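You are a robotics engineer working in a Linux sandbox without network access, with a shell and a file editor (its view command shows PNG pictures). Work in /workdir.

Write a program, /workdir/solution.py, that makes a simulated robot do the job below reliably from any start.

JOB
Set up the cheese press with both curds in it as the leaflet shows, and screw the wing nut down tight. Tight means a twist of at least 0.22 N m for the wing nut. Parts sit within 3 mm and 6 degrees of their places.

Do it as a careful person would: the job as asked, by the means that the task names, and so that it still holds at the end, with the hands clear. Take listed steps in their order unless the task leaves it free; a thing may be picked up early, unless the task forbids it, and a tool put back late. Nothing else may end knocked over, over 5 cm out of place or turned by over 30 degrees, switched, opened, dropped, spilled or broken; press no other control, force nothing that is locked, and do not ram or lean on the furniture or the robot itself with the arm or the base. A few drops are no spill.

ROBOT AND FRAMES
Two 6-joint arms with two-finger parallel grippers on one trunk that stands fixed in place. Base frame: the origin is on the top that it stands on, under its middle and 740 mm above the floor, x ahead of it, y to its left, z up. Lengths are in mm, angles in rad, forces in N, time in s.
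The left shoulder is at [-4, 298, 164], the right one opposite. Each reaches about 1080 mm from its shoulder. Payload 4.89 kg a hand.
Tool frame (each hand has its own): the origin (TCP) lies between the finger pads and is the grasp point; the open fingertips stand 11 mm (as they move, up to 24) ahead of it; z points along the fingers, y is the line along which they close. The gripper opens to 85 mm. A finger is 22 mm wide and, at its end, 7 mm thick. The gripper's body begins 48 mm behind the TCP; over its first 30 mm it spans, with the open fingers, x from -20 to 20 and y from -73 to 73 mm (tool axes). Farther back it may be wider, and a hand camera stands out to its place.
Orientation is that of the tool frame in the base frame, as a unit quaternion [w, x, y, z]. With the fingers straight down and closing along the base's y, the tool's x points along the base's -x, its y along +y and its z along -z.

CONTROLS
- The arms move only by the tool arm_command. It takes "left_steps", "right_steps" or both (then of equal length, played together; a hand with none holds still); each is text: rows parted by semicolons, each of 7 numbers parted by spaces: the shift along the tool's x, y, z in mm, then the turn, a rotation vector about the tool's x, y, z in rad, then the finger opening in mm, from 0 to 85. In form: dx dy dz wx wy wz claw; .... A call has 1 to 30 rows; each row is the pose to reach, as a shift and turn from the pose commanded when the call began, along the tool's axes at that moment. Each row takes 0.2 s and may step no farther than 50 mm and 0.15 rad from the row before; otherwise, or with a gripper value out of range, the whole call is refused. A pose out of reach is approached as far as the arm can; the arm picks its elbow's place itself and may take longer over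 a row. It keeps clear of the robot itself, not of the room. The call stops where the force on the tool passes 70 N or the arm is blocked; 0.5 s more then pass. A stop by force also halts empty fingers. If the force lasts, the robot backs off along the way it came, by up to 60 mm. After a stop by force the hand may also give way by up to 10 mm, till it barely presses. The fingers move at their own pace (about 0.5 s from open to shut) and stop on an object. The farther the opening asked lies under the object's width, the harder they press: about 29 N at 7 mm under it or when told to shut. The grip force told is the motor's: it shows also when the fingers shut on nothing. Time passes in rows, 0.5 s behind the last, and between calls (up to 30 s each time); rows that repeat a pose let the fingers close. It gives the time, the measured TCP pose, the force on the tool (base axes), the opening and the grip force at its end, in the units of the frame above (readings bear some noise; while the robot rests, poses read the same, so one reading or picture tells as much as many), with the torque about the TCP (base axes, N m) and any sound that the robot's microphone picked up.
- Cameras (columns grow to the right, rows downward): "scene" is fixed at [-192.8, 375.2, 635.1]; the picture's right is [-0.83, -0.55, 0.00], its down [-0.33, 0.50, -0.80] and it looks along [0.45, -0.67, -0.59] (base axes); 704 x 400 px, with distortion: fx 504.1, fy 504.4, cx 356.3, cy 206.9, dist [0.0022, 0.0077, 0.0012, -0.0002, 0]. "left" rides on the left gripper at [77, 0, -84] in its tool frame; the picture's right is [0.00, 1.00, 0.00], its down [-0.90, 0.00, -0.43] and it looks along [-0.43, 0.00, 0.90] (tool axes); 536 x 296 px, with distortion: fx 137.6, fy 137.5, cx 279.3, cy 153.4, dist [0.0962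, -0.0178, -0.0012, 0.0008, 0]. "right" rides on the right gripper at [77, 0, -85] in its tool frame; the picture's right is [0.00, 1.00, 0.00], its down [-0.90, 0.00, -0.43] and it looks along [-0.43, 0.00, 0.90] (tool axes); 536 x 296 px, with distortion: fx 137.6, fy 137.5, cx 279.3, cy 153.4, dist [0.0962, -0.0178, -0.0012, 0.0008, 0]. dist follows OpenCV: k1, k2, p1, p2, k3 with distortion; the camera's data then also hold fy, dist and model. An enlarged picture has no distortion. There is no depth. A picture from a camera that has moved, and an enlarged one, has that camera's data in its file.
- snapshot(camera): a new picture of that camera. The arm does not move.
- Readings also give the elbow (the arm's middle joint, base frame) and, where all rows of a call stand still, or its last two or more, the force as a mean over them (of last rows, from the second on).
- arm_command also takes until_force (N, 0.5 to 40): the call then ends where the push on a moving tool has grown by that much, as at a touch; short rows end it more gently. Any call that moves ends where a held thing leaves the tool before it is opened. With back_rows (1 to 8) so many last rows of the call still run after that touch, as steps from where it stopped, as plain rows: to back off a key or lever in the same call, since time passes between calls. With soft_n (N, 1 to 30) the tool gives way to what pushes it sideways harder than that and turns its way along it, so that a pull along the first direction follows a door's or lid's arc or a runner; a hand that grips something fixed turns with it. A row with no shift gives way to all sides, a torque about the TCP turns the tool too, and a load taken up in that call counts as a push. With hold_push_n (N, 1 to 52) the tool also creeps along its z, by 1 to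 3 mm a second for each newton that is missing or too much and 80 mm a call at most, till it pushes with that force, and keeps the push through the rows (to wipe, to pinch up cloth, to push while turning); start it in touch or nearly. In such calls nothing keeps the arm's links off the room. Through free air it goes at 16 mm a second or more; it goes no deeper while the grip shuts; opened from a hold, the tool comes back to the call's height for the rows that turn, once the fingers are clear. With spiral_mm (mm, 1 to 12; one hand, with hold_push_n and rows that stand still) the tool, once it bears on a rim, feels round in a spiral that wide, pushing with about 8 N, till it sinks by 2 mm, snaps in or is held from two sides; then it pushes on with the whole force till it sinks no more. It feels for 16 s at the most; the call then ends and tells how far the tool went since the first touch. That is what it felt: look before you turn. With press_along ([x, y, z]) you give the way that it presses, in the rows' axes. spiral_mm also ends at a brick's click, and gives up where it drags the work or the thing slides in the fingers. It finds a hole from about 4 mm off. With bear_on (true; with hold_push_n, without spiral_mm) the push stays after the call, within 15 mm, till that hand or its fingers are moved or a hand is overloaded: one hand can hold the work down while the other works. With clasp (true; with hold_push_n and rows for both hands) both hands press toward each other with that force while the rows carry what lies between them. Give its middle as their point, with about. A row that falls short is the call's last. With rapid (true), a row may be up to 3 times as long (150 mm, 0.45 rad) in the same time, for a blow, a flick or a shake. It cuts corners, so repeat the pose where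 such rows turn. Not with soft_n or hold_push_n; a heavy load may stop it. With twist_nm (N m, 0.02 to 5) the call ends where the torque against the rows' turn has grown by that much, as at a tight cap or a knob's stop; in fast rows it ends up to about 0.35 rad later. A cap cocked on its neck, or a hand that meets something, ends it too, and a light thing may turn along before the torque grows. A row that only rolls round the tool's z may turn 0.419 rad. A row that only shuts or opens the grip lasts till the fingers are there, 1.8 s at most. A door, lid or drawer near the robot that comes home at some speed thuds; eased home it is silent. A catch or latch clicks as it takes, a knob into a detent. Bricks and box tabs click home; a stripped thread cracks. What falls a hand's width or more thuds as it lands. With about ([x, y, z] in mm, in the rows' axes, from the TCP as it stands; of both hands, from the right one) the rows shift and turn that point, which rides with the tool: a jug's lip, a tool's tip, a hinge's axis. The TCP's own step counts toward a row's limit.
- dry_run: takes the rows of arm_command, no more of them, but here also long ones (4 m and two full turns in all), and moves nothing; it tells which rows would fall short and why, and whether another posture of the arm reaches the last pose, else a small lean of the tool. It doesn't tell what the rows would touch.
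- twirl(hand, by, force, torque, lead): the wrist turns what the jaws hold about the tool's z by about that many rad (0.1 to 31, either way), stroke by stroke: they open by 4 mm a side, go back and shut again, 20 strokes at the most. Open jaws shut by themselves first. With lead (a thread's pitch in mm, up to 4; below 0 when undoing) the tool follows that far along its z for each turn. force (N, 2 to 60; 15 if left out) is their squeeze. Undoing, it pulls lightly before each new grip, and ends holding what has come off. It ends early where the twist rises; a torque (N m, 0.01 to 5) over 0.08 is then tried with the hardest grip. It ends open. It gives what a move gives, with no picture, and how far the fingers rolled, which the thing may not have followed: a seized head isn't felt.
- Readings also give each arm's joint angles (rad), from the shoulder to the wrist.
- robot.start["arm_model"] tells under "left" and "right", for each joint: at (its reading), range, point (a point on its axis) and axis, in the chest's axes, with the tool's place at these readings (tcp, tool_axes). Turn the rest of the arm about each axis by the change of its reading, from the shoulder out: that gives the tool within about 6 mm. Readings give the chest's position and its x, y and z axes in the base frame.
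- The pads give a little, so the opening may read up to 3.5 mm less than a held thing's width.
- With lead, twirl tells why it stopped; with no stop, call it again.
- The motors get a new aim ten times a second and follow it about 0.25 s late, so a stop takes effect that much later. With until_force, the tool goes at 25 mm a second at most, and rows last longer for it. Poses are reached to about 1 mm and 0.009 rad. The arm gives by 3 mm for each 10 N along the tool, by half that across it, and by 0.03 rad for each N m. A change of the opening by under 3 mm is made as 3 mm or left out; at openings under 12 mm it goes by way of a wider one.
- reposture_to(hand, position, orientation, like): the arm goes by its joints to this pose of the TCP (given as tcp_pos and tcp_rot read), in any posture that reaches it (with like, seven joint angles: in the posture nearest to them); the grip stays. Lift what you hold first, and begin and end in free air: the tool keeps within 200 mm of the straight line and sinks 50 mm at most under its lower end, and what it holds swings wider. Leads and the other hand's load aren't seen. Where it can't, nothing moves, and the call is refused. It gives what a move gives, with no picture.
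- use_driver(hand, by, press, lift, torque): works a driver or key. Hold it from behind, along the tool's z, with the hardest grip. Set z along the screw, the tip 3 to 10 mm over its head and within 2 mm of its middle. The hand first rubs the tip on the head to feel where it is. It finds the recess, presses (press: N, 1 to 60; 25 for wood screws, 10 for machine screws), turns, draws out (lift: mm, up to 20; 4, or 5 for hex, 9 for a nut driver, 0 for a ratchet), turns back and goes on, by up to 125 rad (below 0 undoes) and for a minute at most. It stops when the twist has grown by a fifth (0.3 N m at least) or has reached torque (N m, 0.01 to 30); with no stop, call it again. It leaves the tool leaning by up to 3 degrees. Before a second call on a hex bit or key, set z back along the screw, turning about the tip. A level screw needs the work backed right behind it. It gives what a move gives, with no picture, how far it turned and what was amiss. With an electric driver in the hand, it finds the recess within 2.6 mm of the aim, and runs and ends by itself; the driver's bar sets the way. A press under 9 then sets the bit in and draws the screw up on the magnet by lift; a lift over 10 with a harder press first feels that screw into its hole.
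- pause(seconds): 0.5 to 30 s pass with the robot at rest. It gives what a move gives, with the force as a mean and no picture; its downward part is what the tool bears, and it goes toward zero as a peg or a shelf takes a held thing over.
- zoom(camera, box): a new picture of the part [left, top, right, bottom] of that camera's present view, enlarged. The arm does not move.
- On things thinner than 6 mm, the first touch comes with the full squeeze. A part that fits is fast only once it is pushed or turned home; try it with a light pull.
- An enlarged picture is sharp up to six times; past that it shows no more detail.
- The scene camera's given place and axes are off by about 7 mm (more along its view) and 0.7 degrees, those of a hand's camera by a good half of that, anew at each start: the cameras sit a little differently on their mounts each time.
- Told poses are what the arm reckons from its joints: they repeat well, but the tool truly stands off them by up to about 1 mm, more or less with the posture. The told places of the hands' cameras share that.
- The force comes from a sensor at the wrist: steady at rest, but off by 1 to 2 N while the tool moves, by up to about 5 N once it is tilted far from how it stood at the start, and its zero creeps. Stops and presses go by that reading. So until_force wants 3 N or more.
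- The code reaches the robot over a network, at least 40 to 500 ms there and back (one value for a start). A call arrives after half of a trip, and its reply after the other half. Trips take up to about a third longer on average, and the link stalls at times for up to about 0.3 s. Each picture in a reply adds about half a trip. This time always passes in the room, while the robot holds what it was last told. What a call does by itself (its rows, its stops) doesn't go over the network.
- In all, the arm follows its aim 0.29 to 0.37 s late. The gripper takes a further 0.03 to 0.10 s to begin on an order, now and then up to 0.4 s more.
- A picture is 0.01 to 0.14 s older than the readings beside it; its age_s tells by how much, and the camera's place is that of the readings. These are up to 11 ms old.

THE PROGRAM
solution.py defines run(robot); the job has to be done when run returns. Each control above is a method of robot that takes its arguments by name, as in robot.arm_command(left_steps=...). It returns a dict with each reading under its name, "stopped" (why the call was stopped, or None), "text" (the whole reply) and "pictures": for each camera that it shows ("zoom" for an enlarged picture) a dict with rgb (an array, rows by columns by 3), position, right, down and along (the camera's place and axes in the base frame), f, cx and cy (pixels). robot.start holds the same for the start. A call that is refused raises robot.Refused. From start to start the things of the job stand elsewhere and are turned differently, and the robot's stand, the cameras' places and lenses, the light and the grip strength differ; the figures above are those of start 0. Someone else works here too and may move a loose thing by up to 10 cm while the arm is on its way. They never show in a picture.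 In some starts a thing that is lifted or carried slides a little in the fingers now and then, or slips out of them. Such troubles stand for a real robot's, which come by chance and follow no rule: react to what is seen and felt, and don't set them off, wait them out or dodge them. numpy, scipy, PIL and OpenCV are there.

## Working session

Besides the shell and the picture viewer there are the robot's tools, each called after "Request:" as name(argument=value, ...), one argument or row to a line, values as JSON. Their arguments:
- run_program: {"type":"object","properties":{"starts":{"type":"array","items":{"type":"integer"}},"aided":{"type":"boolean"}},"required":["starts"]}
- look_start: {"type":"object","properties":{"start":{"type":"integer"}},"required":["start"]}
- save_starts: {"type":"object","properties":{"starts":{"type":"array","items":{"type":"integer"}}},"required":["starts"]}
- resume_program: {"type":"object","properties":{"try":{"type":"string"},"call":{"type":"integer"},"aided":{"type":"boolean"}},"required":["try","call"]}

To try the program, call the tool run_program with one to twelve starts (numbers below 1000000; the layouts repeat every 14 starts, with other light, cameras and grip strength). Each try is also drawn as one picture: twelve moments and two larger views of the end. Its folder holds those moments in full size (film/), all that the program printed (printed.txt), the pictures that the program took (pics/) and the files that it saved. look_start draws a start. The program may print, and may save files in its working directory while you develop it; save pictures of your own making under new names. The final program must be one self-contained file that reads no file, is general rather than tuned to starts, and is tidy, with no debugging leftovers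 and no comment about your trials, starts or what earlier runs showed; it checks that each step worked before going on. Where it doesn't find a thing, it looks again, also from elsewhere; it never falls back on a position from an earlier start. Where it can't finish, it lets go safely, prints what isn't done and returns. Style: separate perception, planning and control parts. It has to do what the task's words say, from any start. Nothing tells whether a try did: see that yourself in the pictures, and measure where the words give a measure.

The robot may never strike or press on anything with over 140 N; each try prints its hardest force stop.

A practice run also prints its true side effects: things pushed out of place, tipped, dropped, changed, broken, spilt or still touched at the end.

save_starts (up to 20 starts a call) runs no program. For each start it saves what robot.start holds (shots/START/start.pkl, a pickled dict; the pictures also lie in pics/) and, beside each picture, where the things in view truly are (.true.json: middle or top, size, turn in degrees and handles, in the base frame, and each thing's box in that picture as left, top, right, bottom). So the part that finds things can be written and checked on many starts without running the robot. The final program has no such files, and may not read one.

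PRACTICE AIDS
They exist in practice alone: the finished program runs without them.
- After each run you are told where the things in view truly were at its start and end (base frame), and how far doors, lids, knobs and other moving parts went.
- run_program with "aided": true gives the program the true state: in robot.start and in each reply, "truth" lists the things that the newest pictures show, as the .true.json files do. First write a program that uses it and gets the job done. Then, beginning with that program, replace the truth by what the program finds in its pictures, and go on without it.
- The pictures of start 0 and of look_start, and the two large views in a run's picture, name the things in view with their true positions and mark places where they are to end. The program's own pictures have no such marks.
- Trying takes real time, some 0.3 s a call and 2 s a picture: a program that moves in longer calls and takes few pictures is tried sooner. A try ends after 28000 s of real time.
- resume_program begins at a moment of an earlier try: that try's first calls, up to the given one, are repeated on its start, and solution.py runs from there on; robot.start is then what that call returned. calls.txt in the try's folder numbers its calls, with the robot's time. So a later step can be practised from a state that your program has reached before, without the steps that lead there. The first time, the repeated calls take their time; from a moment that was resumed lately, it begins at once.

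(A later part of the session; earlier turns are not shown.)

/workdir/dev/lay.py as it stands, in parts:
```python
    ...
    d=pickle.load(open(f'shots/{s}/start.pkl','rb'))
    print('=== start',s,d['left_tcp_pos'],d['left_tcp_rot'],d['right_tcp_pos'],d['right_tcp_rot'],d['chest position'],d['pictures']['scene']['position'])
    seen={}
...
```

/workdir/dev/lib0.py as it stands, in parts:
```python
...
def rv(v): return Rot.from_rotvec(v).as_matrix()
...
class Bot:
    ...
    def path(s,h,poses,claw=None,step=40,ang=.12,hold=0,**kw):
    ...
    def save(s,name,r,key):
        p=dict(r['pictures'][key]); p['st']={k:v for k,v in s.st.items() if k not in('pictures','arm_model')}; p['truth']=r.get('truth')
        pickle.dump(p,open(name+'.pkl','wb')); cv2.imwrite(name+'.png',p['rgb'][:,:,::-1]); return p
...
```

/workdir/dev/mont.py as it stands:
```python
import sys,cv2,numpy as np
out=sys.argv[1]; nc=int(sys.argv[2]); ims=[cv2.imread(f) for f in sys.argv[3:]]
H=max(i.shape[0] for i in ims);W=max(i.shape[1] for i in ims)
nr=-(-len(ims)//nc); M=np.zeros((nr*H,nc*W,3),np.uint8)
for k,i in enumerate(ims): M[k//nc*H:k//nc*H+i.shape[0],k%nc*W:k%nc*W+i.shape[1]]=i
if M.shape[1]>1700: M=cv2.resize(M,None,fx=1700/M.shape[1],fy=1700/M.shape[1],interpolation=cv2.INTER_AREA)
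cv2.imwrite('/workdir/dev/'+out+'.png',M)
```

Request:
run_program(
  starts=[9],
)

```text
start 9: the program ran to its end; ended at 137 s after 85 calls; force stops 0; side effects: none; picture: runs/004_start9/film.png
truly, at the start (base frame, mm): press base middle [367.0, -182.0, 90.0], turned -95.0 degrees; whey pan middle [230.0, -200.0, 8.0], turned -92.0 degrees; cheese mould middle [143.0, 61.0, 31.0], turned 161.0 degrees; curd middle [415.0, 109.0, 21.0], turned 141.0 degrees; follower middle [209.0, -366.0, 27.0], turned 158.0 degrees; cheese mould middle [268.0, 84.0, 31.0], turned -83.0 degrees; curd middle [247.0, -32.0, 21.0], turned 67.0 degrees; follower middle [319.0, -381.0, 27.0], turned -79.0 degrees; crossbar middle [346.0, -463.0, 8.0], turned 173.0 degrees; spring middle [153.0, -234.0, 15.0], turned 13.0 degrees; washer middle [448.0, -362.0, 22.0], turned -95.0 degrees; wing nut middle [480.0, -476.0, 11.0], turned 8.0 degrees; peg block middle [422.0, -360.0, 13.0], turned -5.0 degrees; cheese pressing frame leaflet middle [612.0, -237.0, 133.0], turned -90.0 degrees; airlock middle [423.0, 215.0, 43.0], turned -90.0 degrees; curd slate middle [398.0, -7.0, 4.0], turned -90.0 degrees
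truly, at the end (base frame, mm): press base middle [367.0, -182.0, 90.0], turned -95.0 degrees; whey pan middle [230.0, -200.0, 8.0], turned -92.0 degrees; cheese mould middle [143.0, 61.0, 31.0], turned 161.0 degrees; curd middle [415.0, 109.0, 21.0], turned 141.0 degrees; follower middle [209.0, -366.0, 27.0], turned 158.0 degrees; cheese mould middle [268.0, 84.0, 31.0], turned -83.0 degrees; curd middle [247.0, -32.0, 21.0], turned 67.0 degrees; follower middle [319.0, -381.0, 27.0], turned -79.0 degrees; crossbar middle [346.0, -463.0, 8.0], turned 173.0 degrees; spring middle [153.0, -234.0, 15.0], turned 13.0 degrees; washer middle [448.0, -362.0, 22.0], turned -95.0 degrees; wing nut middle [480.0, -476.0, 11.0], turned 8.0 degrees; curd slate middle [398.0, -7.0, 4.0], turned -90.0 degrees; airlock middle [368.0, 215.0, 43.0], turned -90.0 degrees; airlock middle [423.0, 215.0, 43.0], turned -90.0 degrees; airlock middle [313.0, 215.0, 43.0], turned -90.0 degrees
nut1 t 35.9 [ 475.6 -475.7   98.3] z [ 0.  0. -1.] F [0.7, -0.5, 0.3] T [0.07, 0.09, 0.01] w 85.1 0.1 q [-0.461, -0.014, 0.0, 2.272, 2.258, 1.567, -0.459]
wash1 t 40.2 [ 442.8 -361.2  107.2] z [ 0.  0. -1.] F [-0.1, -0.1, 0.4] T [0.0, -0.01, 0.01] w 85.1 0.0 q [-0.202, -0.115, 0.0, 2.337, 2.222, 1.567, -0.201]
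blk1 t 47.5 [ 421.5 -402.    89.6] z [ 0.    0.43 -0.9 ] F [0.7, 1.3, 0.2] T [-0.18, 0.07, 0.06] w 85.1 0.1 q [-0.606, -0.119, 0.0, 2.388, 2.002, 1.204, -2.229]
nut2 t 52.0 [ 480.  -503.4   74.6] z [ 0.    0.43 -0.9 ] F [0.5, 1.3, 0.1] T [-0.19, 0.04, 0.05] w 85.1 0.1 q [-0.716, 0.127, 0.0, 2.178, 2.0, 1.239, -2.337]
bar1 t 56.5 [ 346.3 -490.6  101. ] z [-0.    0.2  -0.98] F [0.0, 0.3, 0.5] T [-0.06, -0.01, 0.02] w 85.1 0.1 q [-0.84, -0.361, 0.0, 2.492, 1.976, 1.44, -2.419]
fol1 t 60.5 [ 318.7 -461.7  134.4] z [ 0.    0.44 -0.9 ] F [0.7, 1.2, 0.3] T [-0.18, 0.05, 0.07] w 85.1 0.1 q [-0.988, -0.459, 0.0, 2.438, 1.599, 1.325, -2.602]
fol2 t 65.6 [ 318.5 -348.8  118. ] z [-0.01 -0.42 -0.91] F [0.3, -1.1, 0.4] T [0.18, 0.09, -0.02] w 85.1 0.1 q [0.147, -0.34, 0.0, 2.508, 2.094, 2.004, -1.405]
pan1 t 72.7 [ 262.7 -199.6  119.5] z [-0.42  0.   -0.91] F [0.9, -0.8, 0.5] T [0.09, 0.09, -0.05] w 85.1 0.1 q [0.26, -0.18, 0.0, 2.293, 1.691, 1.459, 0.236]
spr1 t 79.2 [ 153.3 -243.3  170.3] z [-0. -0. -1.] F [0.1, 0.4, 0.5] T [-0.05, 0.02, 0.03] w 85.1 0.0 q [0.354, -0.935, 0.0, 2.515, 1.576, 1.574, -1.21]
mld1 t 83.3 [281.  104.4 260.8] z [-0.22 -0.36 -0.91] F [0.7, -1.6, -0.3] T [0.2, 0.12, -0.11] w 85.1 0.0 q [0.948, 0.419, 0.0, 1.227, 1.22, 1.602, -0.061]
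mld2 t 87.3 [232.4  30.5 150. ] z [ 0.16  0.25 -0.95] F [0.2, 1.2, 0.4] T [-0.2, 0.02, 0.0] w 85.1 0.1 q [0.908, -0.044, 0.0, 2.264, 2.52, 1.541, -0.087]
crd1 t 91.2 [237.7 -67.2 109.8] z [ 0.08  0.29 -0.96] F [0.2, 0.9, 0.4] T [-0.15, 0.01, 0.02] w 85.1 0.0 q [0.634, -0.222, 0.0, 2.522, 2.536, 1.384, -0.639]
pan2 t 100.3 [ 229.1 -150.1  112.5] z [ 0.   -0.3  -0.95] F [0.6, -1.0, 0.3] T [0.14, 0.09, -0.04] w 85.1 0.0 q [0.754, -0.154, 0.0, 2.32, 1.955, 1.791, 2.347]
rod1 t 104.0 [ 367.7 -155.4  238.7] z [-0.   -0.43 -0.9 ] F [0.1, -2.0, 0.0] T [0.26, 0.05, -0.02] w 85.1 0.1 q [0.593, -0.031, 0.0, 1.876, 1.585, 1.936, 2.215]
rod2 t 109.3 [ 370.7 -181.9  243.9] z [-0. -0. -1.] F [0.5, 0.2, 0.7] T [-0.04, 0.06, 0.02] w 85.1 0.0 q [0.307, -0.271, 0.0, 2.066, 1.794, 1.574, 0.305]
```

```bash
cd /workdir/runs/004_start9; python3 /workdir/dev/mont.py a 3 nut1.png nut2.png wash1.png blk1.png bar1.png fol1.png fol2.png spr1.png pan1.png;  python3 /workdir/dev/mont.py b 3 mld1.png mld2.png crd1.png pan2.png rod1.png base1.png rod2.png base2.png closed.png; python3 /workdir/dev/mont.py c 3 g?.png
```

```text
(no output)
```

View /workdir/dev/a.png

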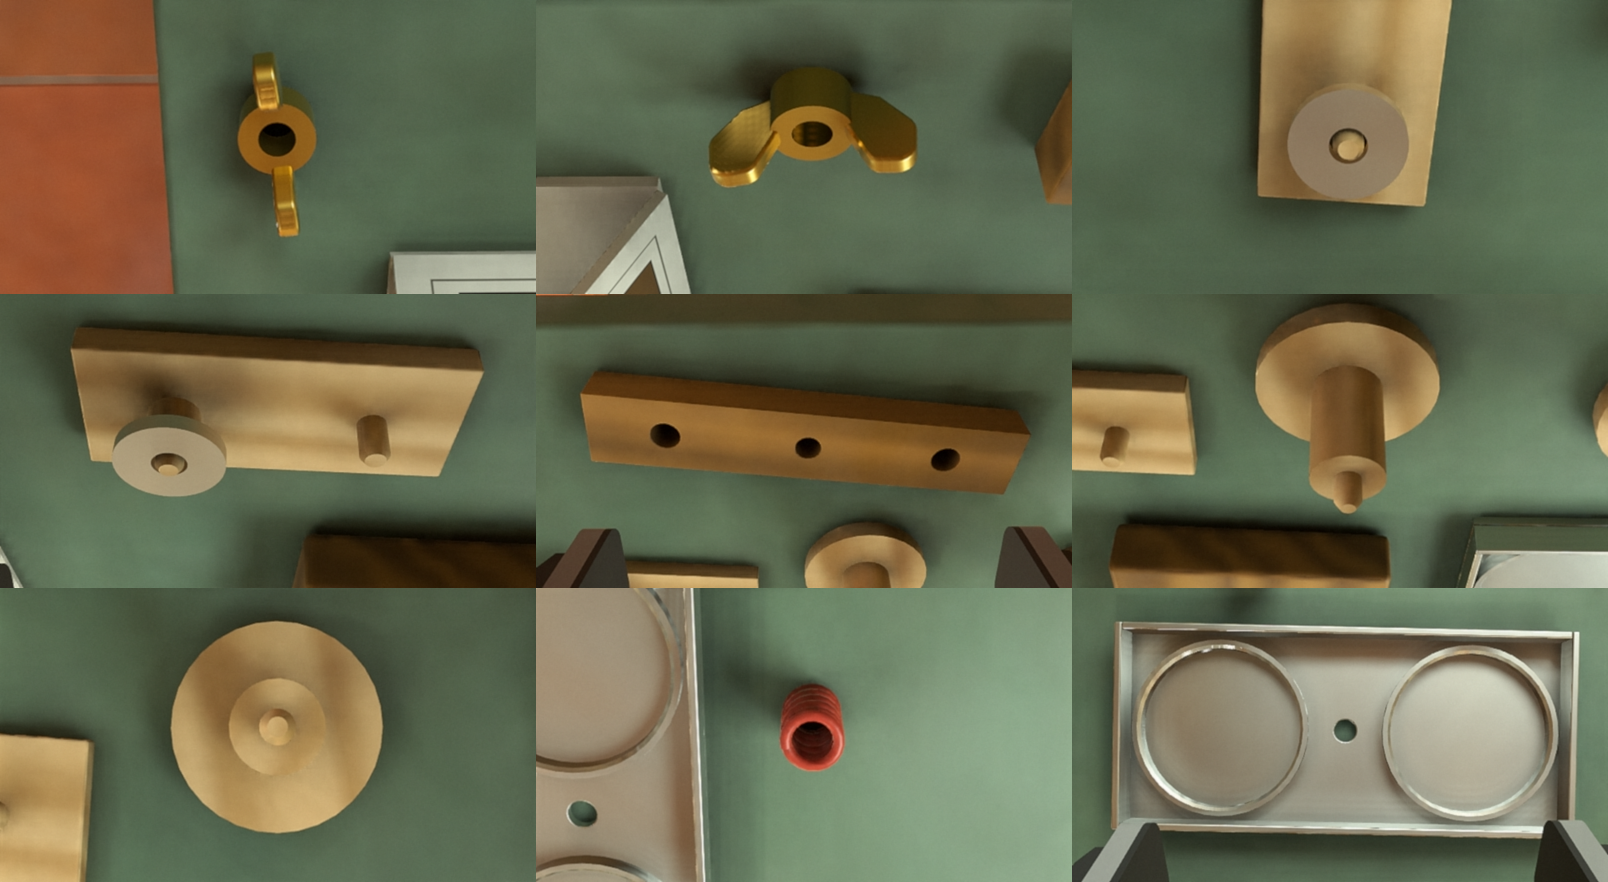

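View /workdir/dev/b.png

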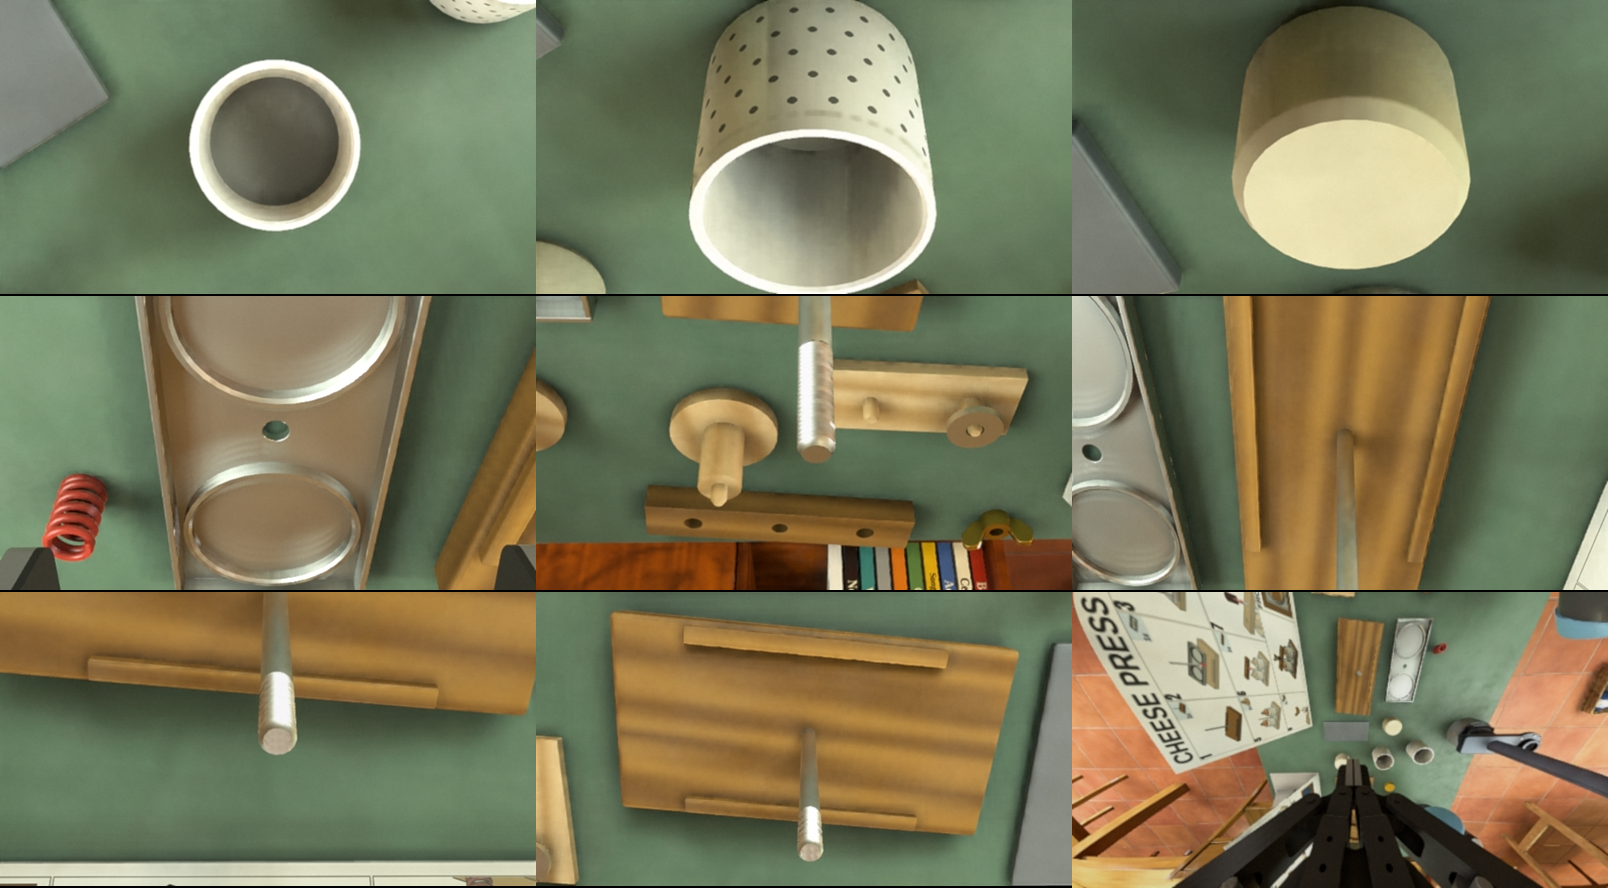

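View /workdir/dev/c.png

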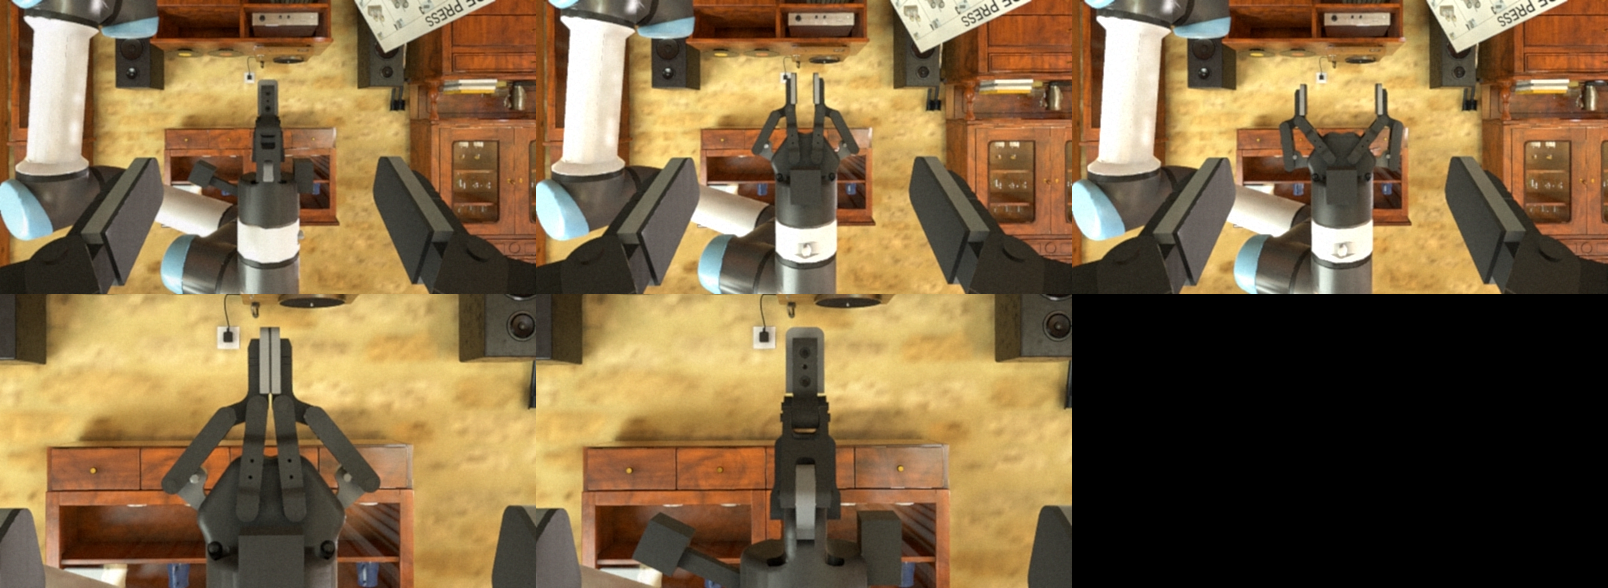

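```bash
cd /workdir; cat > dev/ba0.py <<'E'
import sys,glob,pickle,numpy as np,cv2
sys.path.insert(0,'/workdir/dev')
from lib0 import *
from scipy.optimize import least_squares
def axes(p): 
    A=np.array([p['right'],p['down'],p['along']]).T; u,_,v=np.linalg.svd(A); return u@v
def calib(ps,verbose=True):
    sift=cv2.SIFT_create(contrastThreshold=0.015)
    F=[]
    for p in ps:
        g=cv2.cvtColor(p['rgb'],cv2.COLOR_RGB2GRAY)
        k,d=sift.detectAndCompute(g,None); uv=np.array([x.pt for x in k])
        K=np.array([[p['f'],0,p['cx']],[0,p.get('fy',p['f']),p['cy']],[0,0,1]])
        n=cv2.undistortPointsIter(uv[:,None]-0.25+OFF,K,np.array(p.get('dist',np.zeros(5))),None,None,(3,30,1e-8))[:,0]
        F.append((np.c_[n,np.ones(len(n))],d))
    M=[]
    for i in range(len(ps)):
        for j in range(i):
            m=cv2.BFMatcher().knnMatch(F[i][1],F[j][1],k=2)
            M+=[(i,j,F[i][0][a.queryIdx],F[j][0][a.trainIdx]) for a,b in m if a.distance<.75*b.distance]
    I=np.array([m[0] for m in M]);J=np.array([m[1] for m in M]);U=np.array([m[2] for m in M]);V=np.array([m[3] for m in M])
    A=np.array([axes(p) for p in ps]);C=np.array([p['position'] for p in ps])
    def tri(x):
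        Ax=A@rv(x[3:6]/1000);Cx=C+A@x[:3]
        a=np.einsum('nij,nj->ni',Ax[I],U);b=np.einsum('nij,nj->ni',Ax[J],V)
        a/=np.linalg.norm(a,axis=1)[:,None];b/=np.linalg.norm(b,axis=1)[:,None]
        d=Cx[J]-Cx[I];n=np.cross(a,b);nn=np.linalg.norm(n,axis=1)+1e-9
        s=np.sum(np.cross(d,b)*n,1)/nn**2;t=np.sum(np.cross(d,a)*n,1)/nn**2
        return np.sum(d*n,1)/nn/np.hypot(s,t)*137,Cx[I]+a*s[:,None],s,t
    x=np.zeros(6)
    for th in(6,2,1,.7):
        e,P,s,t=tri(x);ok=(abs(e)<th)&(s>120)&(t>120)&(P[:,2]>-800)&(P[:,2]<300)
        r=least_squares(lambda x:tri(x)[0][ok],x,loss='cauchy',f_scale=th/4);x=r.x
        if verbose: print(ok.sum(),x,np.std(r.fun),np.sqrt(np.diag(np.linalg.inv(r.jac.T@r.jac)))*np.std(r.fun))
    return x
OFF=0
if __name__=='__main__':
    d='runs/004_start9/'
    for OFF in(0,.5):
      for fs in (sorted(glob.glob(d+'cal*.pkl')),sorted(glob.glob(d+'*_w.pkl')),sorted(glob.glob(d+'*_w.pkl')+glob.glob(d+'cal*.pkl'))):
        print(OFF,calib([pickle.load(open(f,'rb')) for f in fs]))
E
python3 dev/ba0.py
```

```text
838 [-1.13  2.02 -0.71 -4.86  2.07  4.26] 1.1894503997030892 [0.55 1.22 2.12 2.64 1.3  2.  ]
797 [-1.24  1.8  -0.2  -5.29  2.29  3.95] 0.4670396601294609 [0.26 0.55 0.99 1.21 0.61 0.97]
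742 [-1.21  1.8  -0.4  -5.27  2.29  3.66] 0.29121168885324916 [0.21 0.41 0.76 0.92 0.47 0.76]
705 [-1.26  1.8  -0.46 -5.26  2.39  3.69] 0.23074938339833853 [0.19 0.37 0.7  0.83 0.42 0.7 ]
0 [-1.26  1.8  -0.46 -5.26  2.39  3.69]
1022 [-0.72  0.94 -0.65 -9.23 -1.1   5.71] 1.619511635421657 [0.75 1.18 1.28 3.32 2.23 2.29]
863 [-0.78  1.05 -0.41 -8.    0.01  4.3 ] 0.5421135238501463 [0.32 0.49 0.54 1.39 0.97 0.96]
781 [-0.78  1.04 -0.26 -7.38  0.29  3.65] 0.30910980131091514 [0.24 0.36 0.39 1.03 0.72 0.71]
743 [-0.77  1.01 -0.13 -7.03  0.41  3.24] 0.25199942804628295 [0.23 0.36 0.37 0.98 0.68 0.66]
0 [-0.77  1.01 -0.13 -7.03  0.41  3.24]
3220 [-0.86  1.26 -0.19 -6.5   0.99  5.37] 1.4846302681079913 [0.39 0.63 0.77 1.41 1.   1.15]
2830 [-0.92  1.38 -0.12 -6.3   1.34  4.39] 0.5054576698563845 [0.17 0.27 0.33 0.59 0.42 0.49]
2612 [-0.89  1.39 -0.17 -6.25  1.32  4.1 ] 0.3107831491609621 [0.14 0.21 0.25 0.46 0.36 0.39]
2477 [-0.91  1.41 -0.19 -6.19  1.38  3.98] 0.24783098016034724 [0.14 0.19 0.23 0.42 0.34 0.36]
0 [-0.91  1.41 -0.19 -6.19  1.38  3.98]
836 [-2.02  1.71 -1.09 -2.84  1.43  4.17] 1.1297390042855993 [0.54 1.16 2.   2.53 1.27 1.9 ]
800 [-2.23  1.49 -0.82 -3.49  1.9   4.03] 0.47717886984329466 [0.28 0.56 1.   1.24 0.66 1.  ]
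743 [-2.29  1.51 -1.07 -3.6   2.11  3.79] 0.29269920356327045 [0.22 0.4  0.76 0.9  0.52 0.78]
707 [-2.3   1.6  -1.26 -3.4   2.21  3.58] 0.23328082897438407 [0.2  0.36 0.69 0.82 0.48 0.73]
0.5 [-2.3   1.6  -1.26 -3.4   2.21  3.58]
1024 [-1.21  0.79 -0.62 -7.41 -2.23  6.37] 1.620542271742161 [0.75 1.18 1.28 3.31 2.22 2.29]
866 [-1.24  0.91 -0.47 -6.2  -1.22  5.02] 0.5522292109986416 [0.32 0.5  0.57 1.39 0.96 0.97]
783 [-1.2   0.93 -0.32 -5.49 -1.05  4.35] 0.30755213860979447 [0.23 0.35 0.42 0.97 0.68 0.71]
740 [-1.18  0.91 -0.25 -5.2  -0.92  4.04] 0.2427465435871737 [0.21 0.33 0.4  0.9  0.62 0.66]
0.5 [-1.18  0.91 -0.25 -5.2  -0.92  4.04]
3215 [-1.55  1.06 -0.08 -4.15 -0.09  5.69] 1.453733589240407 [0.38 0.62 0.75 1.4  0.98 1.13]
2839 [-1.59  1.12 -0.04 -4.07  0.18  4.75] 0.5145335468158797 [0.17 0.27 0.33 0.6  0.44 0.49]
2609 [-1.53  1.11 -0.09 -4.11  0.07  4.51] 0.3082456766008319 [0.13 0.2  0.25 0.45 0.34 0.37]
2470 [-1.51  1.13 -0.12 -4.07  0.03  4.43] 0.24376034322838078 [0.12 0.19 0.23 0.4  0.31 0.33]
0.5 [-1.51  1.13 -0.12 -4.07  0.03  4.43]
```

```bash
cd /workdir; cat > dev/geo.py <<'E'
import sys,glob,pickle,numpy as np,cv2
sys.path.insert(0,'/workdir/dev')
from lib0 import *
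from ba0 import axes
from scipy.optimize import least_squares
D='runs/004_start9/'
def load(n,d=D):
    p=pickle.load(open(d+n+'.pkl','rb')); p['A']=axes(p); p['img']=cv2.GaussianBlur(p['rgb'].astype(np.float32),(0,0),.8); p['name']=n; return p
def proj(p,P,c):
    A=p['A']@rv(c[3:6]/1000); C=p['position']+p['A']@c[:3]; v=(P-C)@A
    return v[:,:2]/v[:,2:]*p['f']+[p['cx'],p['cy']]
# pixel convention: zoom against wide
if __name__=='__main__':
  for n in ['nut1','wash1','blk1','bar1','fol1','pan1','mld2','pan2','rod1']:
    z=load(n);w=load(n+'_w')
    s=z['f']/w['f']
    g=cv2.GaussianBlur(cv2.cvtColor(z['rgb'],cv2.COLOR_RGB2GRAY).astype(np.float32),(0,0),s*.6)
    gw=cv2.cvtColor(w['rgb'],cv2.COLOR_RGB2GRAY).astype(np.float32)
    v,u=np.mgrid[20:274:3,20:516:3]; X=np.stack([(u-z['cx'])/z['f'],(v-z['cy'])/z['f'],np.ones(u.shape)],-1)
    K=np.array([[w['f'],0,w['cx']],[0,w['fy'],w['cy']],[0,0,1]])
    uv=cv2.projectPoints(X.reshape(-1,3),np.zeros(3),np.zeros(3),K,np.array(w['dist']))[0][:,0]
    from scipy.ndimage import map_coordinates as mc
    f=lambda x: mc(gw,[uv[:,1]+x[1],uv[:,0]+x[0]],order=3)*x[2]+x[3]-g[v,u].ravel()
    r=least_squares(f,[0,0,1,0]); print(n,round(s,2),r.x)
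E
python3 dev/geo.py
```

```text
nut1 6.0 [-0.5  -0.63  0.89  6.01]
wash1 5.88 [-0.46 -0.14  0.94 -5.21]
blk1 5.36 [-0.09 -0.15  1.02 -6.1 ]
bar1 3.84 [-0.13 -0.13  1.06 -0.87]
fol1 5.88 [-0.11 -0.11  1.01 -4.6 ]
pan1 3.84 [-0.18 -0.24  0.97  3.46]
mld2 6.0 [-0.18 -0.23  0.98  6.19]
pan2 4.47 [-0.1  -0.03  1.06  2.74]
rod1 5.88 [-0.39 -0.23  0.9  -1.04]
```

```bash
cd /workdir; cat > dev/geo2.py <<'E'
from geo import *
def circ(x,y,z,r,n=48):
    a=np.arange(n)*2*np.pi/n; return np.c_[x+r*np.cos(a),y+r*np.sin(a),z+0*a],np.c_[-np.sin(a),np.cos(a),0*a]
def seg(p,q,n=16):
    p=np.array(p,float);q=np.array(q,float);t=(np.arange(n)+.5)/n; return p+t[:,None]*(q-p),np.tile((q-p)/np.linalg.norm(q-p),(n,1))
def rect(a,b,z,x=0,y=0):
    c=[(x+a,y+b,z),(x-a,y+b,z),(x-a,y-b,z),(x+a,y-b,z)]; return [seg(c[i-1],c[i]) for i in range(4)]
def near(c,C,x=0,y=0,s=1):
    P,T=c; d=(P[:,:2]-[x,y])@(C[:2]-[x,y])/np.linalg.norm(C[:2]-[x,y])/np.linalg.norm(P[0,:2]-[x,y]); 
    Q=P.copy(); Q[s*d<.3]=np.nan; return Q,T
def post(x,y,r,z0,z1,C):
    d=C[:2]-[x,y];L=np.linalg.norm(d)
    if L<1.5*r: return [(np.full((16,3),np.nan),np.ones((16,3)))]*2
    a=np.arctan2(d[1],d[0]);b=np.arccos(r/L); return [seg((x+r*np.cos(t),y+r*np.sin(t),z0),(x+r*np.cos(t),y+r*np.sin(t),z1)) for t in(a-b,a+b)]
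def facing(a,b,z,C):
    out=[]
    for (P,T),n,d in zip(rect(a,b,z),[(1,0),(0,1),(-1,0),(0,-1)],[a,b,a,b]):
        out.append((P if np.dot(n,C[:2])>d+10 else P*np.nan,T))
    return out
M={}
M['nut']=dict(v=['nut1','nut2','rod1'],p=dict(x=480,y=-476,a=8,R=9,r=4.2,h=12),f=lambda g,C:[circ(0,0,g['h'],g['R']),circ(0,0,g['h'],g['r']),near(circ(0,0,0,g['R']),C)],fix=['a'])
M['wash']=dict(v=['wash1','blk1','rod1'],p=dict(x=448,y=-362,a=0,R=14,r=4.5,h=24,h0=20),f=lambda g,C:[circ(0,0,g['h'],g['R']),circ(0,0,g['h'],g['r']),near(circ(0,0,g['h0'],g['R']),C)],fix=['a'])
M['blk']=dict(v=['wash1','blk1','rod1'],p=dict(x=422,y=-360,a=-5,A=50,B=22,h=8),f=lambda g,C:rect(g['A'],g['B'],g['h'])+facing(g['A'],g['B'],0,C),fix=[])
M['bar']=dict(v=['bar1','rod1'],p=dict(x=346,y=-463,a=173,A=80,B=15,h=16,r=4.7,r2=5.3,d=51),f=lambda g,C:rect(g['A'],g['B'],g['h'])+facing(g['A'],g['B'],0,C)+[circ(0,0,g['h'],g['r']),circ(g['d'],0,g['h'],g['r2']),circ(-g['d'],0,g['h'],g['r2'])],fix=[])
M['fol']=dict(v=['fol1','fol2','rod1'],p=dict(x=319,y=-381,a=0,R=28.5,h=10,R2=11,h2=44,r=4,r3=2.3,h3=54),f=lambda g,C:[circ(0,0,g['h'],g['R']),near(circ(0,0,0,g['R']),C),circ(0,0,g['h2'],g['R2']),circ(0,0,g['h3'],g['r3'])]+post(0,0,g['R2'],g['h'],g['h2'],C)+post(0,0,g['r'],g['h2'],g['h2']+6,C),fix=['a'])
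M['pan']=dict(v=['pan1','pan2','spr1'],p=dict(x=230,y=-200,a=-92,A=94,B=42,h=16,t=2,r=5,fl=2,d=51,R=36,hr=7,R2=33),f=lambda g,C:rect(g['A'],g['B'],g['h'])+rect(g['A']-g['t'],g['B']-g['t'],g['h'])+[circ(0,0,g['fl'],g['r'])]+[circ(s*g['d'],0,g['hr'],g['R']) for s in(1,-1)],fix=['R2'])
M['mld']=dict(v=['mld1','mld2'],p=dict(x=268,y=84,a=0,R=32.5,r=29.5,h=62,fl=3),f=lambda g,C:[circ(0,0,g['h'],g['R']),circ(0,0,g['h'],g['r']),near(circ(0,0,g['fl'],g['r']),C,s=-1)]+post(0,0,g['R'],0,62,C),fix=['a'])
M['crd']=dict(v=['crd1'],p=dict(x=247,y=-32,a=0,R=27.5,r=24.5,h=42,h1=38,R0=26),f=lambda g,C:[circ(0,0,g['h'],g['r']),near(circ(0,0,g['h1'],g['R']),C),near(circ(0,0,0,g['R0']),C)]+post(0,0,g['R'],5,36,C),fix=['a','h'])
M['base']=dict(v=['base1','base2','rod1','rod2'],p=dict(x=367,y=-182,a=-95,A=110,B=55,h=20,r=4,rt=3.2,ht=180),f=lambda g,C:rect(g['A'],g['B'],g['h'])+[circ(0,0,g['ht'],g['rt']),near(circ(0,0,g['h'],g['r']),C)]+post(0,0,g['r'],25,150,C)+post(0,0,g['r'],155,178,C),fix=[])
M['spr']=dict(v=['spr1','pan2'],p=dict(x=153,y=-234,a=0,R=10,r=6,h=29),f=lambda g,C:[circ(0,0,g['h'],g['R']),circ(0,0,g['h'],g['r'])]+post(0,0,g['R'],2,28,C),fix=['a'])
V={n:load(n) for m in M.values() for n in m['v']}
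keys=[(k,q) for k,m in M.items() for q in m['p'] if q not in m['fix']]
x0=np.r_[[-1,1.4,-.2,-6,1.4,4],[M[k]['p'][q] for k,q in keys]]
def pts(x):
    out=[]
    for k,m in M.items():
        g=dict(m['p']); g.update({q:x[6+i] for i,(kk,q) in enumerate(keys) if kk==k})
        R=rv([0,0,np.radians(g['a'])]);t=np.array([g['x'],g['y'],0])
        for n in m['v']:
            e=m['f'](g,R.T@(V[n]['position']-t)); P=np.vstack([a for a,b in e])@R.T+t;T=np.vstack([b for a,b in e])@R.T
            out.append((n,proj(V[n],P,x),proj(V[n],P+.1*T,x)))
    return out
x=x0.copy()
for L in(6,5,4,3,3,2,2):
    obs=[]
    for n,uv,uv2 in pts(x):
        ok=np.isfinite(uv).all(1)&(uv[:,0]>5)&(uv[:,0]<530)&(uv[:,1]>5)&(uv[:,1]<288)
        uv=np.nan_to_num(uv);t=np.nan_to_num(uv2)-uv;nr=np.c_[-t[:,1],t[:,0]];nr/=np.linalg.norm(nr,axis=1)[:,None]+1e-9
        s=np.arange(-L-1,L+1.01,.25);G=(uv[:,None]+s[None,:,None]*nr[:,None]).astype(np.float32)
        pr=cv2.remap(V[n]['img'],G[...,0],G[...,1],cv2.INTER_CUBIC);g=np.linalg.norm(pr[:,8:]-pr[:,:-8],axis=2)
        k=g.argmax(1);ok&=(k>0)&(k<g.shape[1]-1)&(g.max(1)>8)
        obs.append((ok,uv+nr*s[4:-4][k][:,None],nr))
    f=lambda x:np.nan_to_num(np.concatenate([np.sum((uv-o[1])*o[2],1)[o[0]] for (n,uv,_),o in zip(pts(x),obs)]+[(x-x0)*.3]))
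    r=least_squares(f,x,loss='cauchy',f_scale=L/3,max_nfev=8);x=r.x;print(L,x[:6],np.median(abs(r.fun)))
for k in M: print(k,{q:round(float(x[6+i]),2) for i,(kk,q) in enumerate(keys) if kk==k})
ims={n:cv2.resize(v['rgb'][:,:,::-1],None,fx=2,fy=2,interpolation=cv2.INTER_CUBIC) for n,v in V.items()}
for n,uv,_ in pts(x):
    for u in uv[np.isfinite(uv).all(1)]: cv2.circle(ims[n],(int(round(u[0]*2+.5)),int(round(u[1]*2+.5))),1,(255,0,255),-1)
for n,i in ims.items(): cv2.imwrite('dev/o_%s.png'%n,i)
np.save('dev/cal004.npy',x[:6])
E
time python3 dev/geo2.py
```

```text
6 [-1.01  2.18 -2.52 -4.73 -0.99  8.82] 0.5428051090402857
5 [-1.39  2.4  -2.43 -4.05 -0.06  8.81] 0.4134478821490195
4 [-1.42  2.12 -1.74 -4.54  0.09  8.62] 0.3299182429118149
3 [-1.33  1.99 -1.57 -4.55 -0.13  8.22] 0.2635880998783158
3 [-1.31  1.95 -1.57 -4.59 -0.2   8.14] 0.25914093364570534
2 [-1.24  1.85 -1.45 -4.48 -0.38  7.72] 0.22982644703397495
2 [-1.24  1.86 -1.47 -4.38 -0.39  7.87] 0.24367111167692207
nut {'x': 479.61, 'y': -476.3, 'R': 9.12, 'r': 4.29, 'h': 9.7}
wash {'x': 447.3, 'y': -362.06, 'R': 14.08, 'r': 4.52, 'h': 22.68, 'h0': 18.58}
blk {'x': 421.25, 'y': -359.79, 'a': -4.76, 'A': 50.14, 'B': 22.05, 'h': 6.29}
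bar {'x': 345.44, 'y': -462.32, 'a': 172.93, 'A': 80.2, 'B': 15.07, 'h': 14.45, 'r': 4.72, 'r2': 5.33, 'd': 52.22}
fol {'x': 318.56, 'y': -380.89, 'R': 28.49, 'h': 8.47, 'R2': 11.0, 'h2': 42.68, 'r': 3.88, 'r3': 2.23, 'h3': 52.74}
pan {'x': 229.46, 'y': -200.2, 'a': -91.74, 'A': 91.89, 'B': 42.05, 'h': 14.22, 't': -0.0, 'r': 4.77, 'fl': 2.41, 'd': 52.09, 'R': 34.51, 'hr': 8.86}
mld {'x': 267.74, 'y': 84.76, 'R': 32.89, 'r': 29.31, 'h': 59.34, 'fl': 1.03}
crd {'x': 245.53, 'y': -32.9, 'R': 27.36, 'r': 24.39, 'h1': 38.17, 'R0': 24.77}
base {'x': 366.55, 'y': -181.75, 'a': -95.51, 'A': 109.79, 'B': 54.61, 'h': 20.43, 'r': 4.0, 'rt': 3.07, 'ht': 178.52}
spr {'x': 151.79, 'y': -234.14, 'R': 9.36, 'r': 6.15, 'h': 27.8}
real	0m27.706s
user	0m30.072s
sys	0m0.223s
```

```bash
cd /workdir; cat > dev/rectify.py <<'E'
from geo import *
cal=np.load('dev/cal004.npy')
def ortho(n,O,ex,ey,w,h,s=8,grid=10):
    p=load(n); u,v=np.meshgrid((np.arange(int(w*s))+.5)/s-w/2,h/2-(np.arange(int(h*s))+.5)/s)
    P=np.array(O)+u[...,None]*np.array(ex)+v[...,None]*np.array(ey)
    uv=proj(p,P.reshape(-1,3),cal).reshape(*u.shape,2).astype(np.float32)
    im=cv2.remap(p['rgb'][:,:,::-1],uv[...,0],uv[...,1],cv2.INTER_CUBIC)
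    for k in range(-int(w/2/grid),int(w/2/grid)+1):
        x=int((k*grid+w/2)*s); im[::3,min(x,im.shape[1]-1)]=(255,255,0) if k else (0,0,255); cv2.putText(im,str(k*grid),(x+1,10),0,.35,(255,255,255))
    for k in range(-int(h/2/grid),int(h/2/grid)+1):
        y=int((h/2-k*grid)*s); im[min(y,im.shape[0]-1),::3]=(255,255,0) if k else (0,0,255); cv2.putText(im,str(k*grid),(1,y-1),0,.35,(255,255,255))
    return im
def dirs(a): a=np.radians(a); return np.array([np.cos(a),np.sin(a),0]),np.array([-np.sin(a),np.cos(a),0])
Z=np.array([0,0,1.])
if __name__=='__main__':
    ex,ey=dirs(-91.74)
    cv2.imwrite('dev/r1.png',ortho('pan1',np.array([229.46,-200.2,6.5])+50*ex,ex,ey,100,90,6))
    cv2.imwrite('dev/r2.png',ortho('pan2',np.array([229.46,-200.2,6.5])+50*ex,ex,ey,100,90,6))
    ex,ey=dirs(8)
    cv2.imwrite('dev/r3.png',ortho('nut2',np.array([479.6,-476.3,-1.4+10])-2.5*ey,ex,Z,50,45,12,5))
    ex,ey=dirs(-95.5)
    cv2.imwrite('dev/r4.png',ortho('base2',np.array([366.55,-181.75,26.5])+50*ex,ex,ey,130,120,4.5))
    cv2.imwrite('dev/r5.png',ortho('rod1',np.array([366.55,-181.75,160-1.4]),[1,0,0],Z,50,45,12,5))
    p=load('g5');t=np.array(p['st']['right_tcp_pos']);R=q2R(p['st']['right_tcp_rot']);cal=cal*0
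    cv2.imwrite('dev/r6.png',ortho('g5',t-40*R[:,2],R[:,0],R[:,2],200,170,3))
E
PYTHONPATH=dev python3 dev/rectify.py; cd dev; python3 mont.py a 3 r1.png r2.png r3.png r4.png r5.png r6.png
```

```text
Traceback (most recent call last):
  File "/workdir/dev/rectify.py", line 1, in <module>
    from geo import *
  File "/workdir/dev/geo.py", line 1, in <module>
    import sys,glob,pickle,numpy as np,cv2
ModuleNotFoundError: No module named 'cv2'
[ WARN:0@0.046] global loadsave.cpp:275 findDecoder imread_('r1.png'): can't open/read file: check file path/integrity
[ WARN:0@0.046] global loadsave.cpp:275 findDecoder imread_('r2.png'): can't open/read file: check file path/integrity
[ WARN:0@0.046] global loadsave.cpp:275 findDecoder imread_('r3.png'): can't open/read file: check file path/integrity
[ WARN:0@0.046] global loadsave.cpp:275 findDecoder imread_('r4.png'): can't open/read file: check file path/integrity
[ WARN:0@0.046] global loadsave.cpp:275 findDecoder imread_('r5.png'): can't open/read file: check file path/integrity
[ WARN:0@0.046] global loadsave.cpp:275 findDecoder imread_('r6.png'): can't open/read file: check file path/integrity
Traceback (most recent call last):
  File "/workdir/dev/mont.py", line 3, in <module>
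    H=max(i.shape[0] for i in ims);W=max(i.shape[1] for i in ims)
  File "/workdir/dev/mont.py", line 3, in <genexpr>
    H=max(i.shape[0] for i in ims);W=max(i.shape[1] for i in ims)
          ^^^^^^^
AttributeError: 'NoneType' object has no attribute 'shape'
```

View /workdir/dev/a.png

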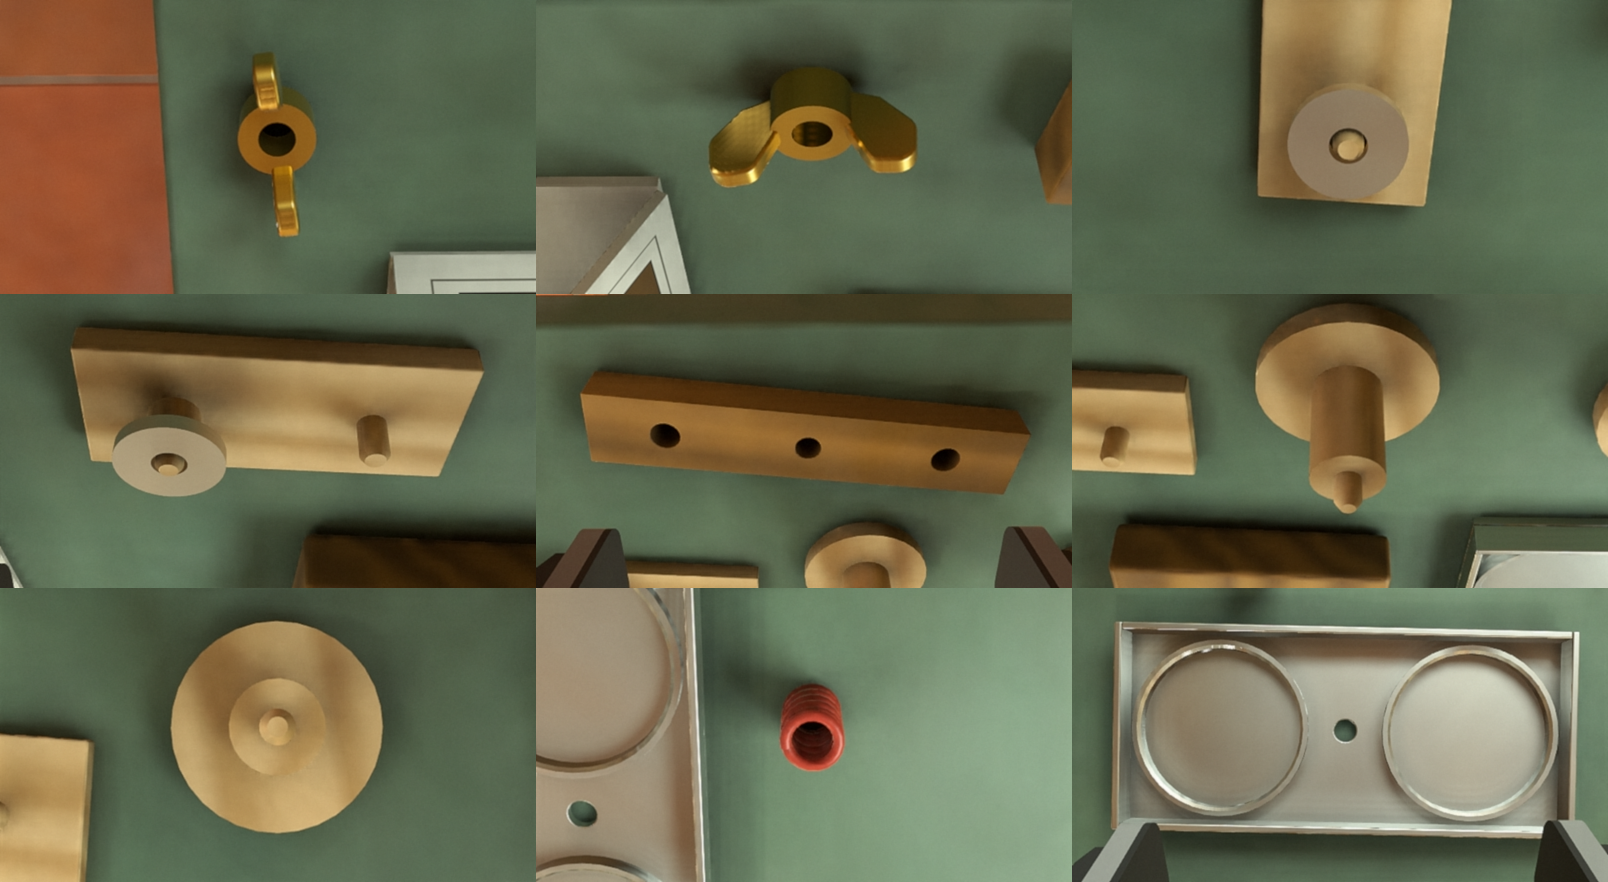

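```bash
cd /workdir; python3 dev/rectify.py && cd dev && python3 mont.py a 3 r1.png r2.png r3.png r4.png r5.png r6.png
```

```text
(no output)
```

View /workdir/dev/a.png

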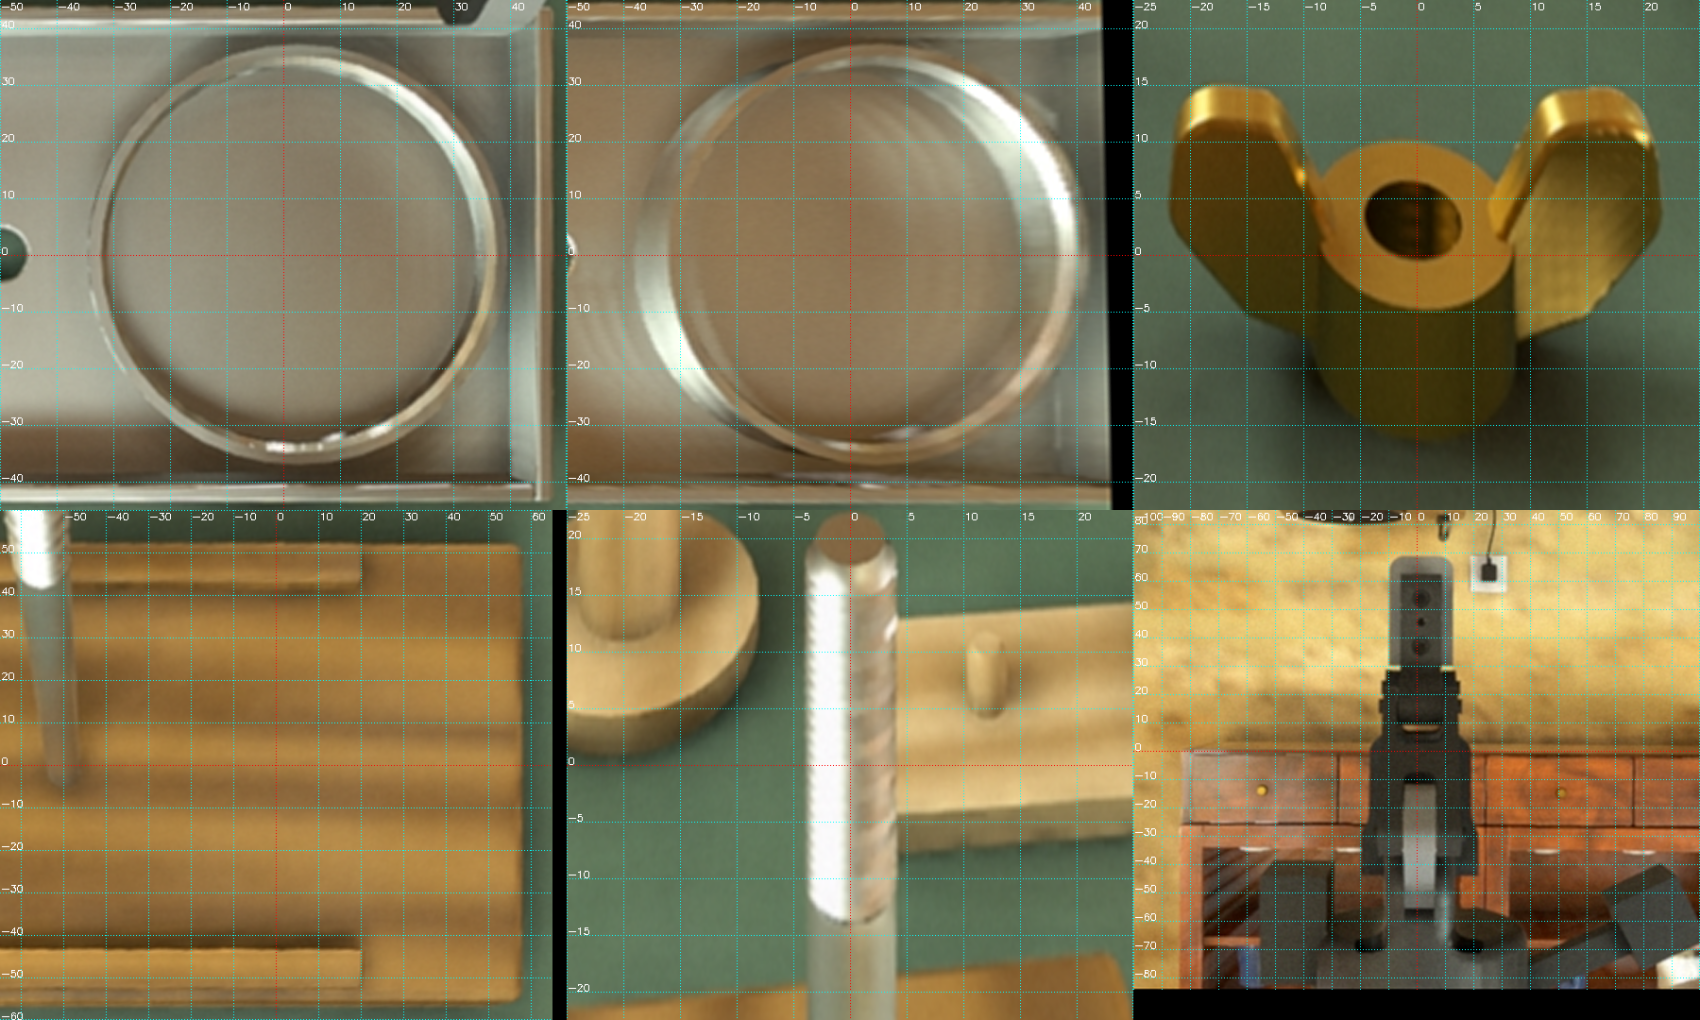

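```bash
cd /workdir; cat > dev/mast.py <<'E'
import pickle,numpy as np,cv2
def ray(s,uv):
    p=pickle.load(open(f'shots/{s}/start.pkl','rb'))['pictures']['scene']
    d=p['along']+p['right']*(uv[0]-p['cx'])/p['f']+p['down']*(uv[1]-p['cy'])/p['fy']; return p['position'],d/np.linalg.norm(d)
def tri(o):
    A=0;b=0
    for s,uv in o.items():
        c,d=ray(s,uv);M=np.eye(3)-np.outer(d,d);A=A+M;b=b+M@c
    return np.linalg.solve(A,b).round()
print('pole foot',tri({0:(396,350),1:(392,321),2:(440,353),6:(135,200),11:(178,212),13:(212,224),5:(105,190),8:(425,365)}))
print('plate back',tri({0:(452,370),1:(424,352),6:(90,217),11:(140,220),5:(55,197),13:(192,230)}))
print('plate front',tri({0:(350,325),1:(367,295),6:(181,187),11:(211,203),5:(135,170),12:(346,263),13:(241,215)}))
print('foot top',tri({6:(153,235),11:(186,238),5:(125,207),13:(222,240)}))
for s,uvs in {6:[(0,10),(70,110)],11:[(58,5),(120,115)],13:[(88,5),(150,115)],0:[(565,10)]}.items():
    for uv in uvs:
        c,d=ray(s,uv); print(s,(c-d*c[1]/d[1]).round())
E
python3 dev/mast.py
```

```text
pole foot [  5.   2. 105.]
plate back [-69.   3. 114.]
plate front [ 82.   2. 104.]
foot top [19. 19. 17.]
6 [-78.   0. 453.]
6 [-44.   0. 302.]
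11 [-127.    0.  584.]
11 [-74.   0. 368.]
13 [-149.    0.  804.]
13 [-86.  -0. 521.]
0 [-114.    0.  538.]
```

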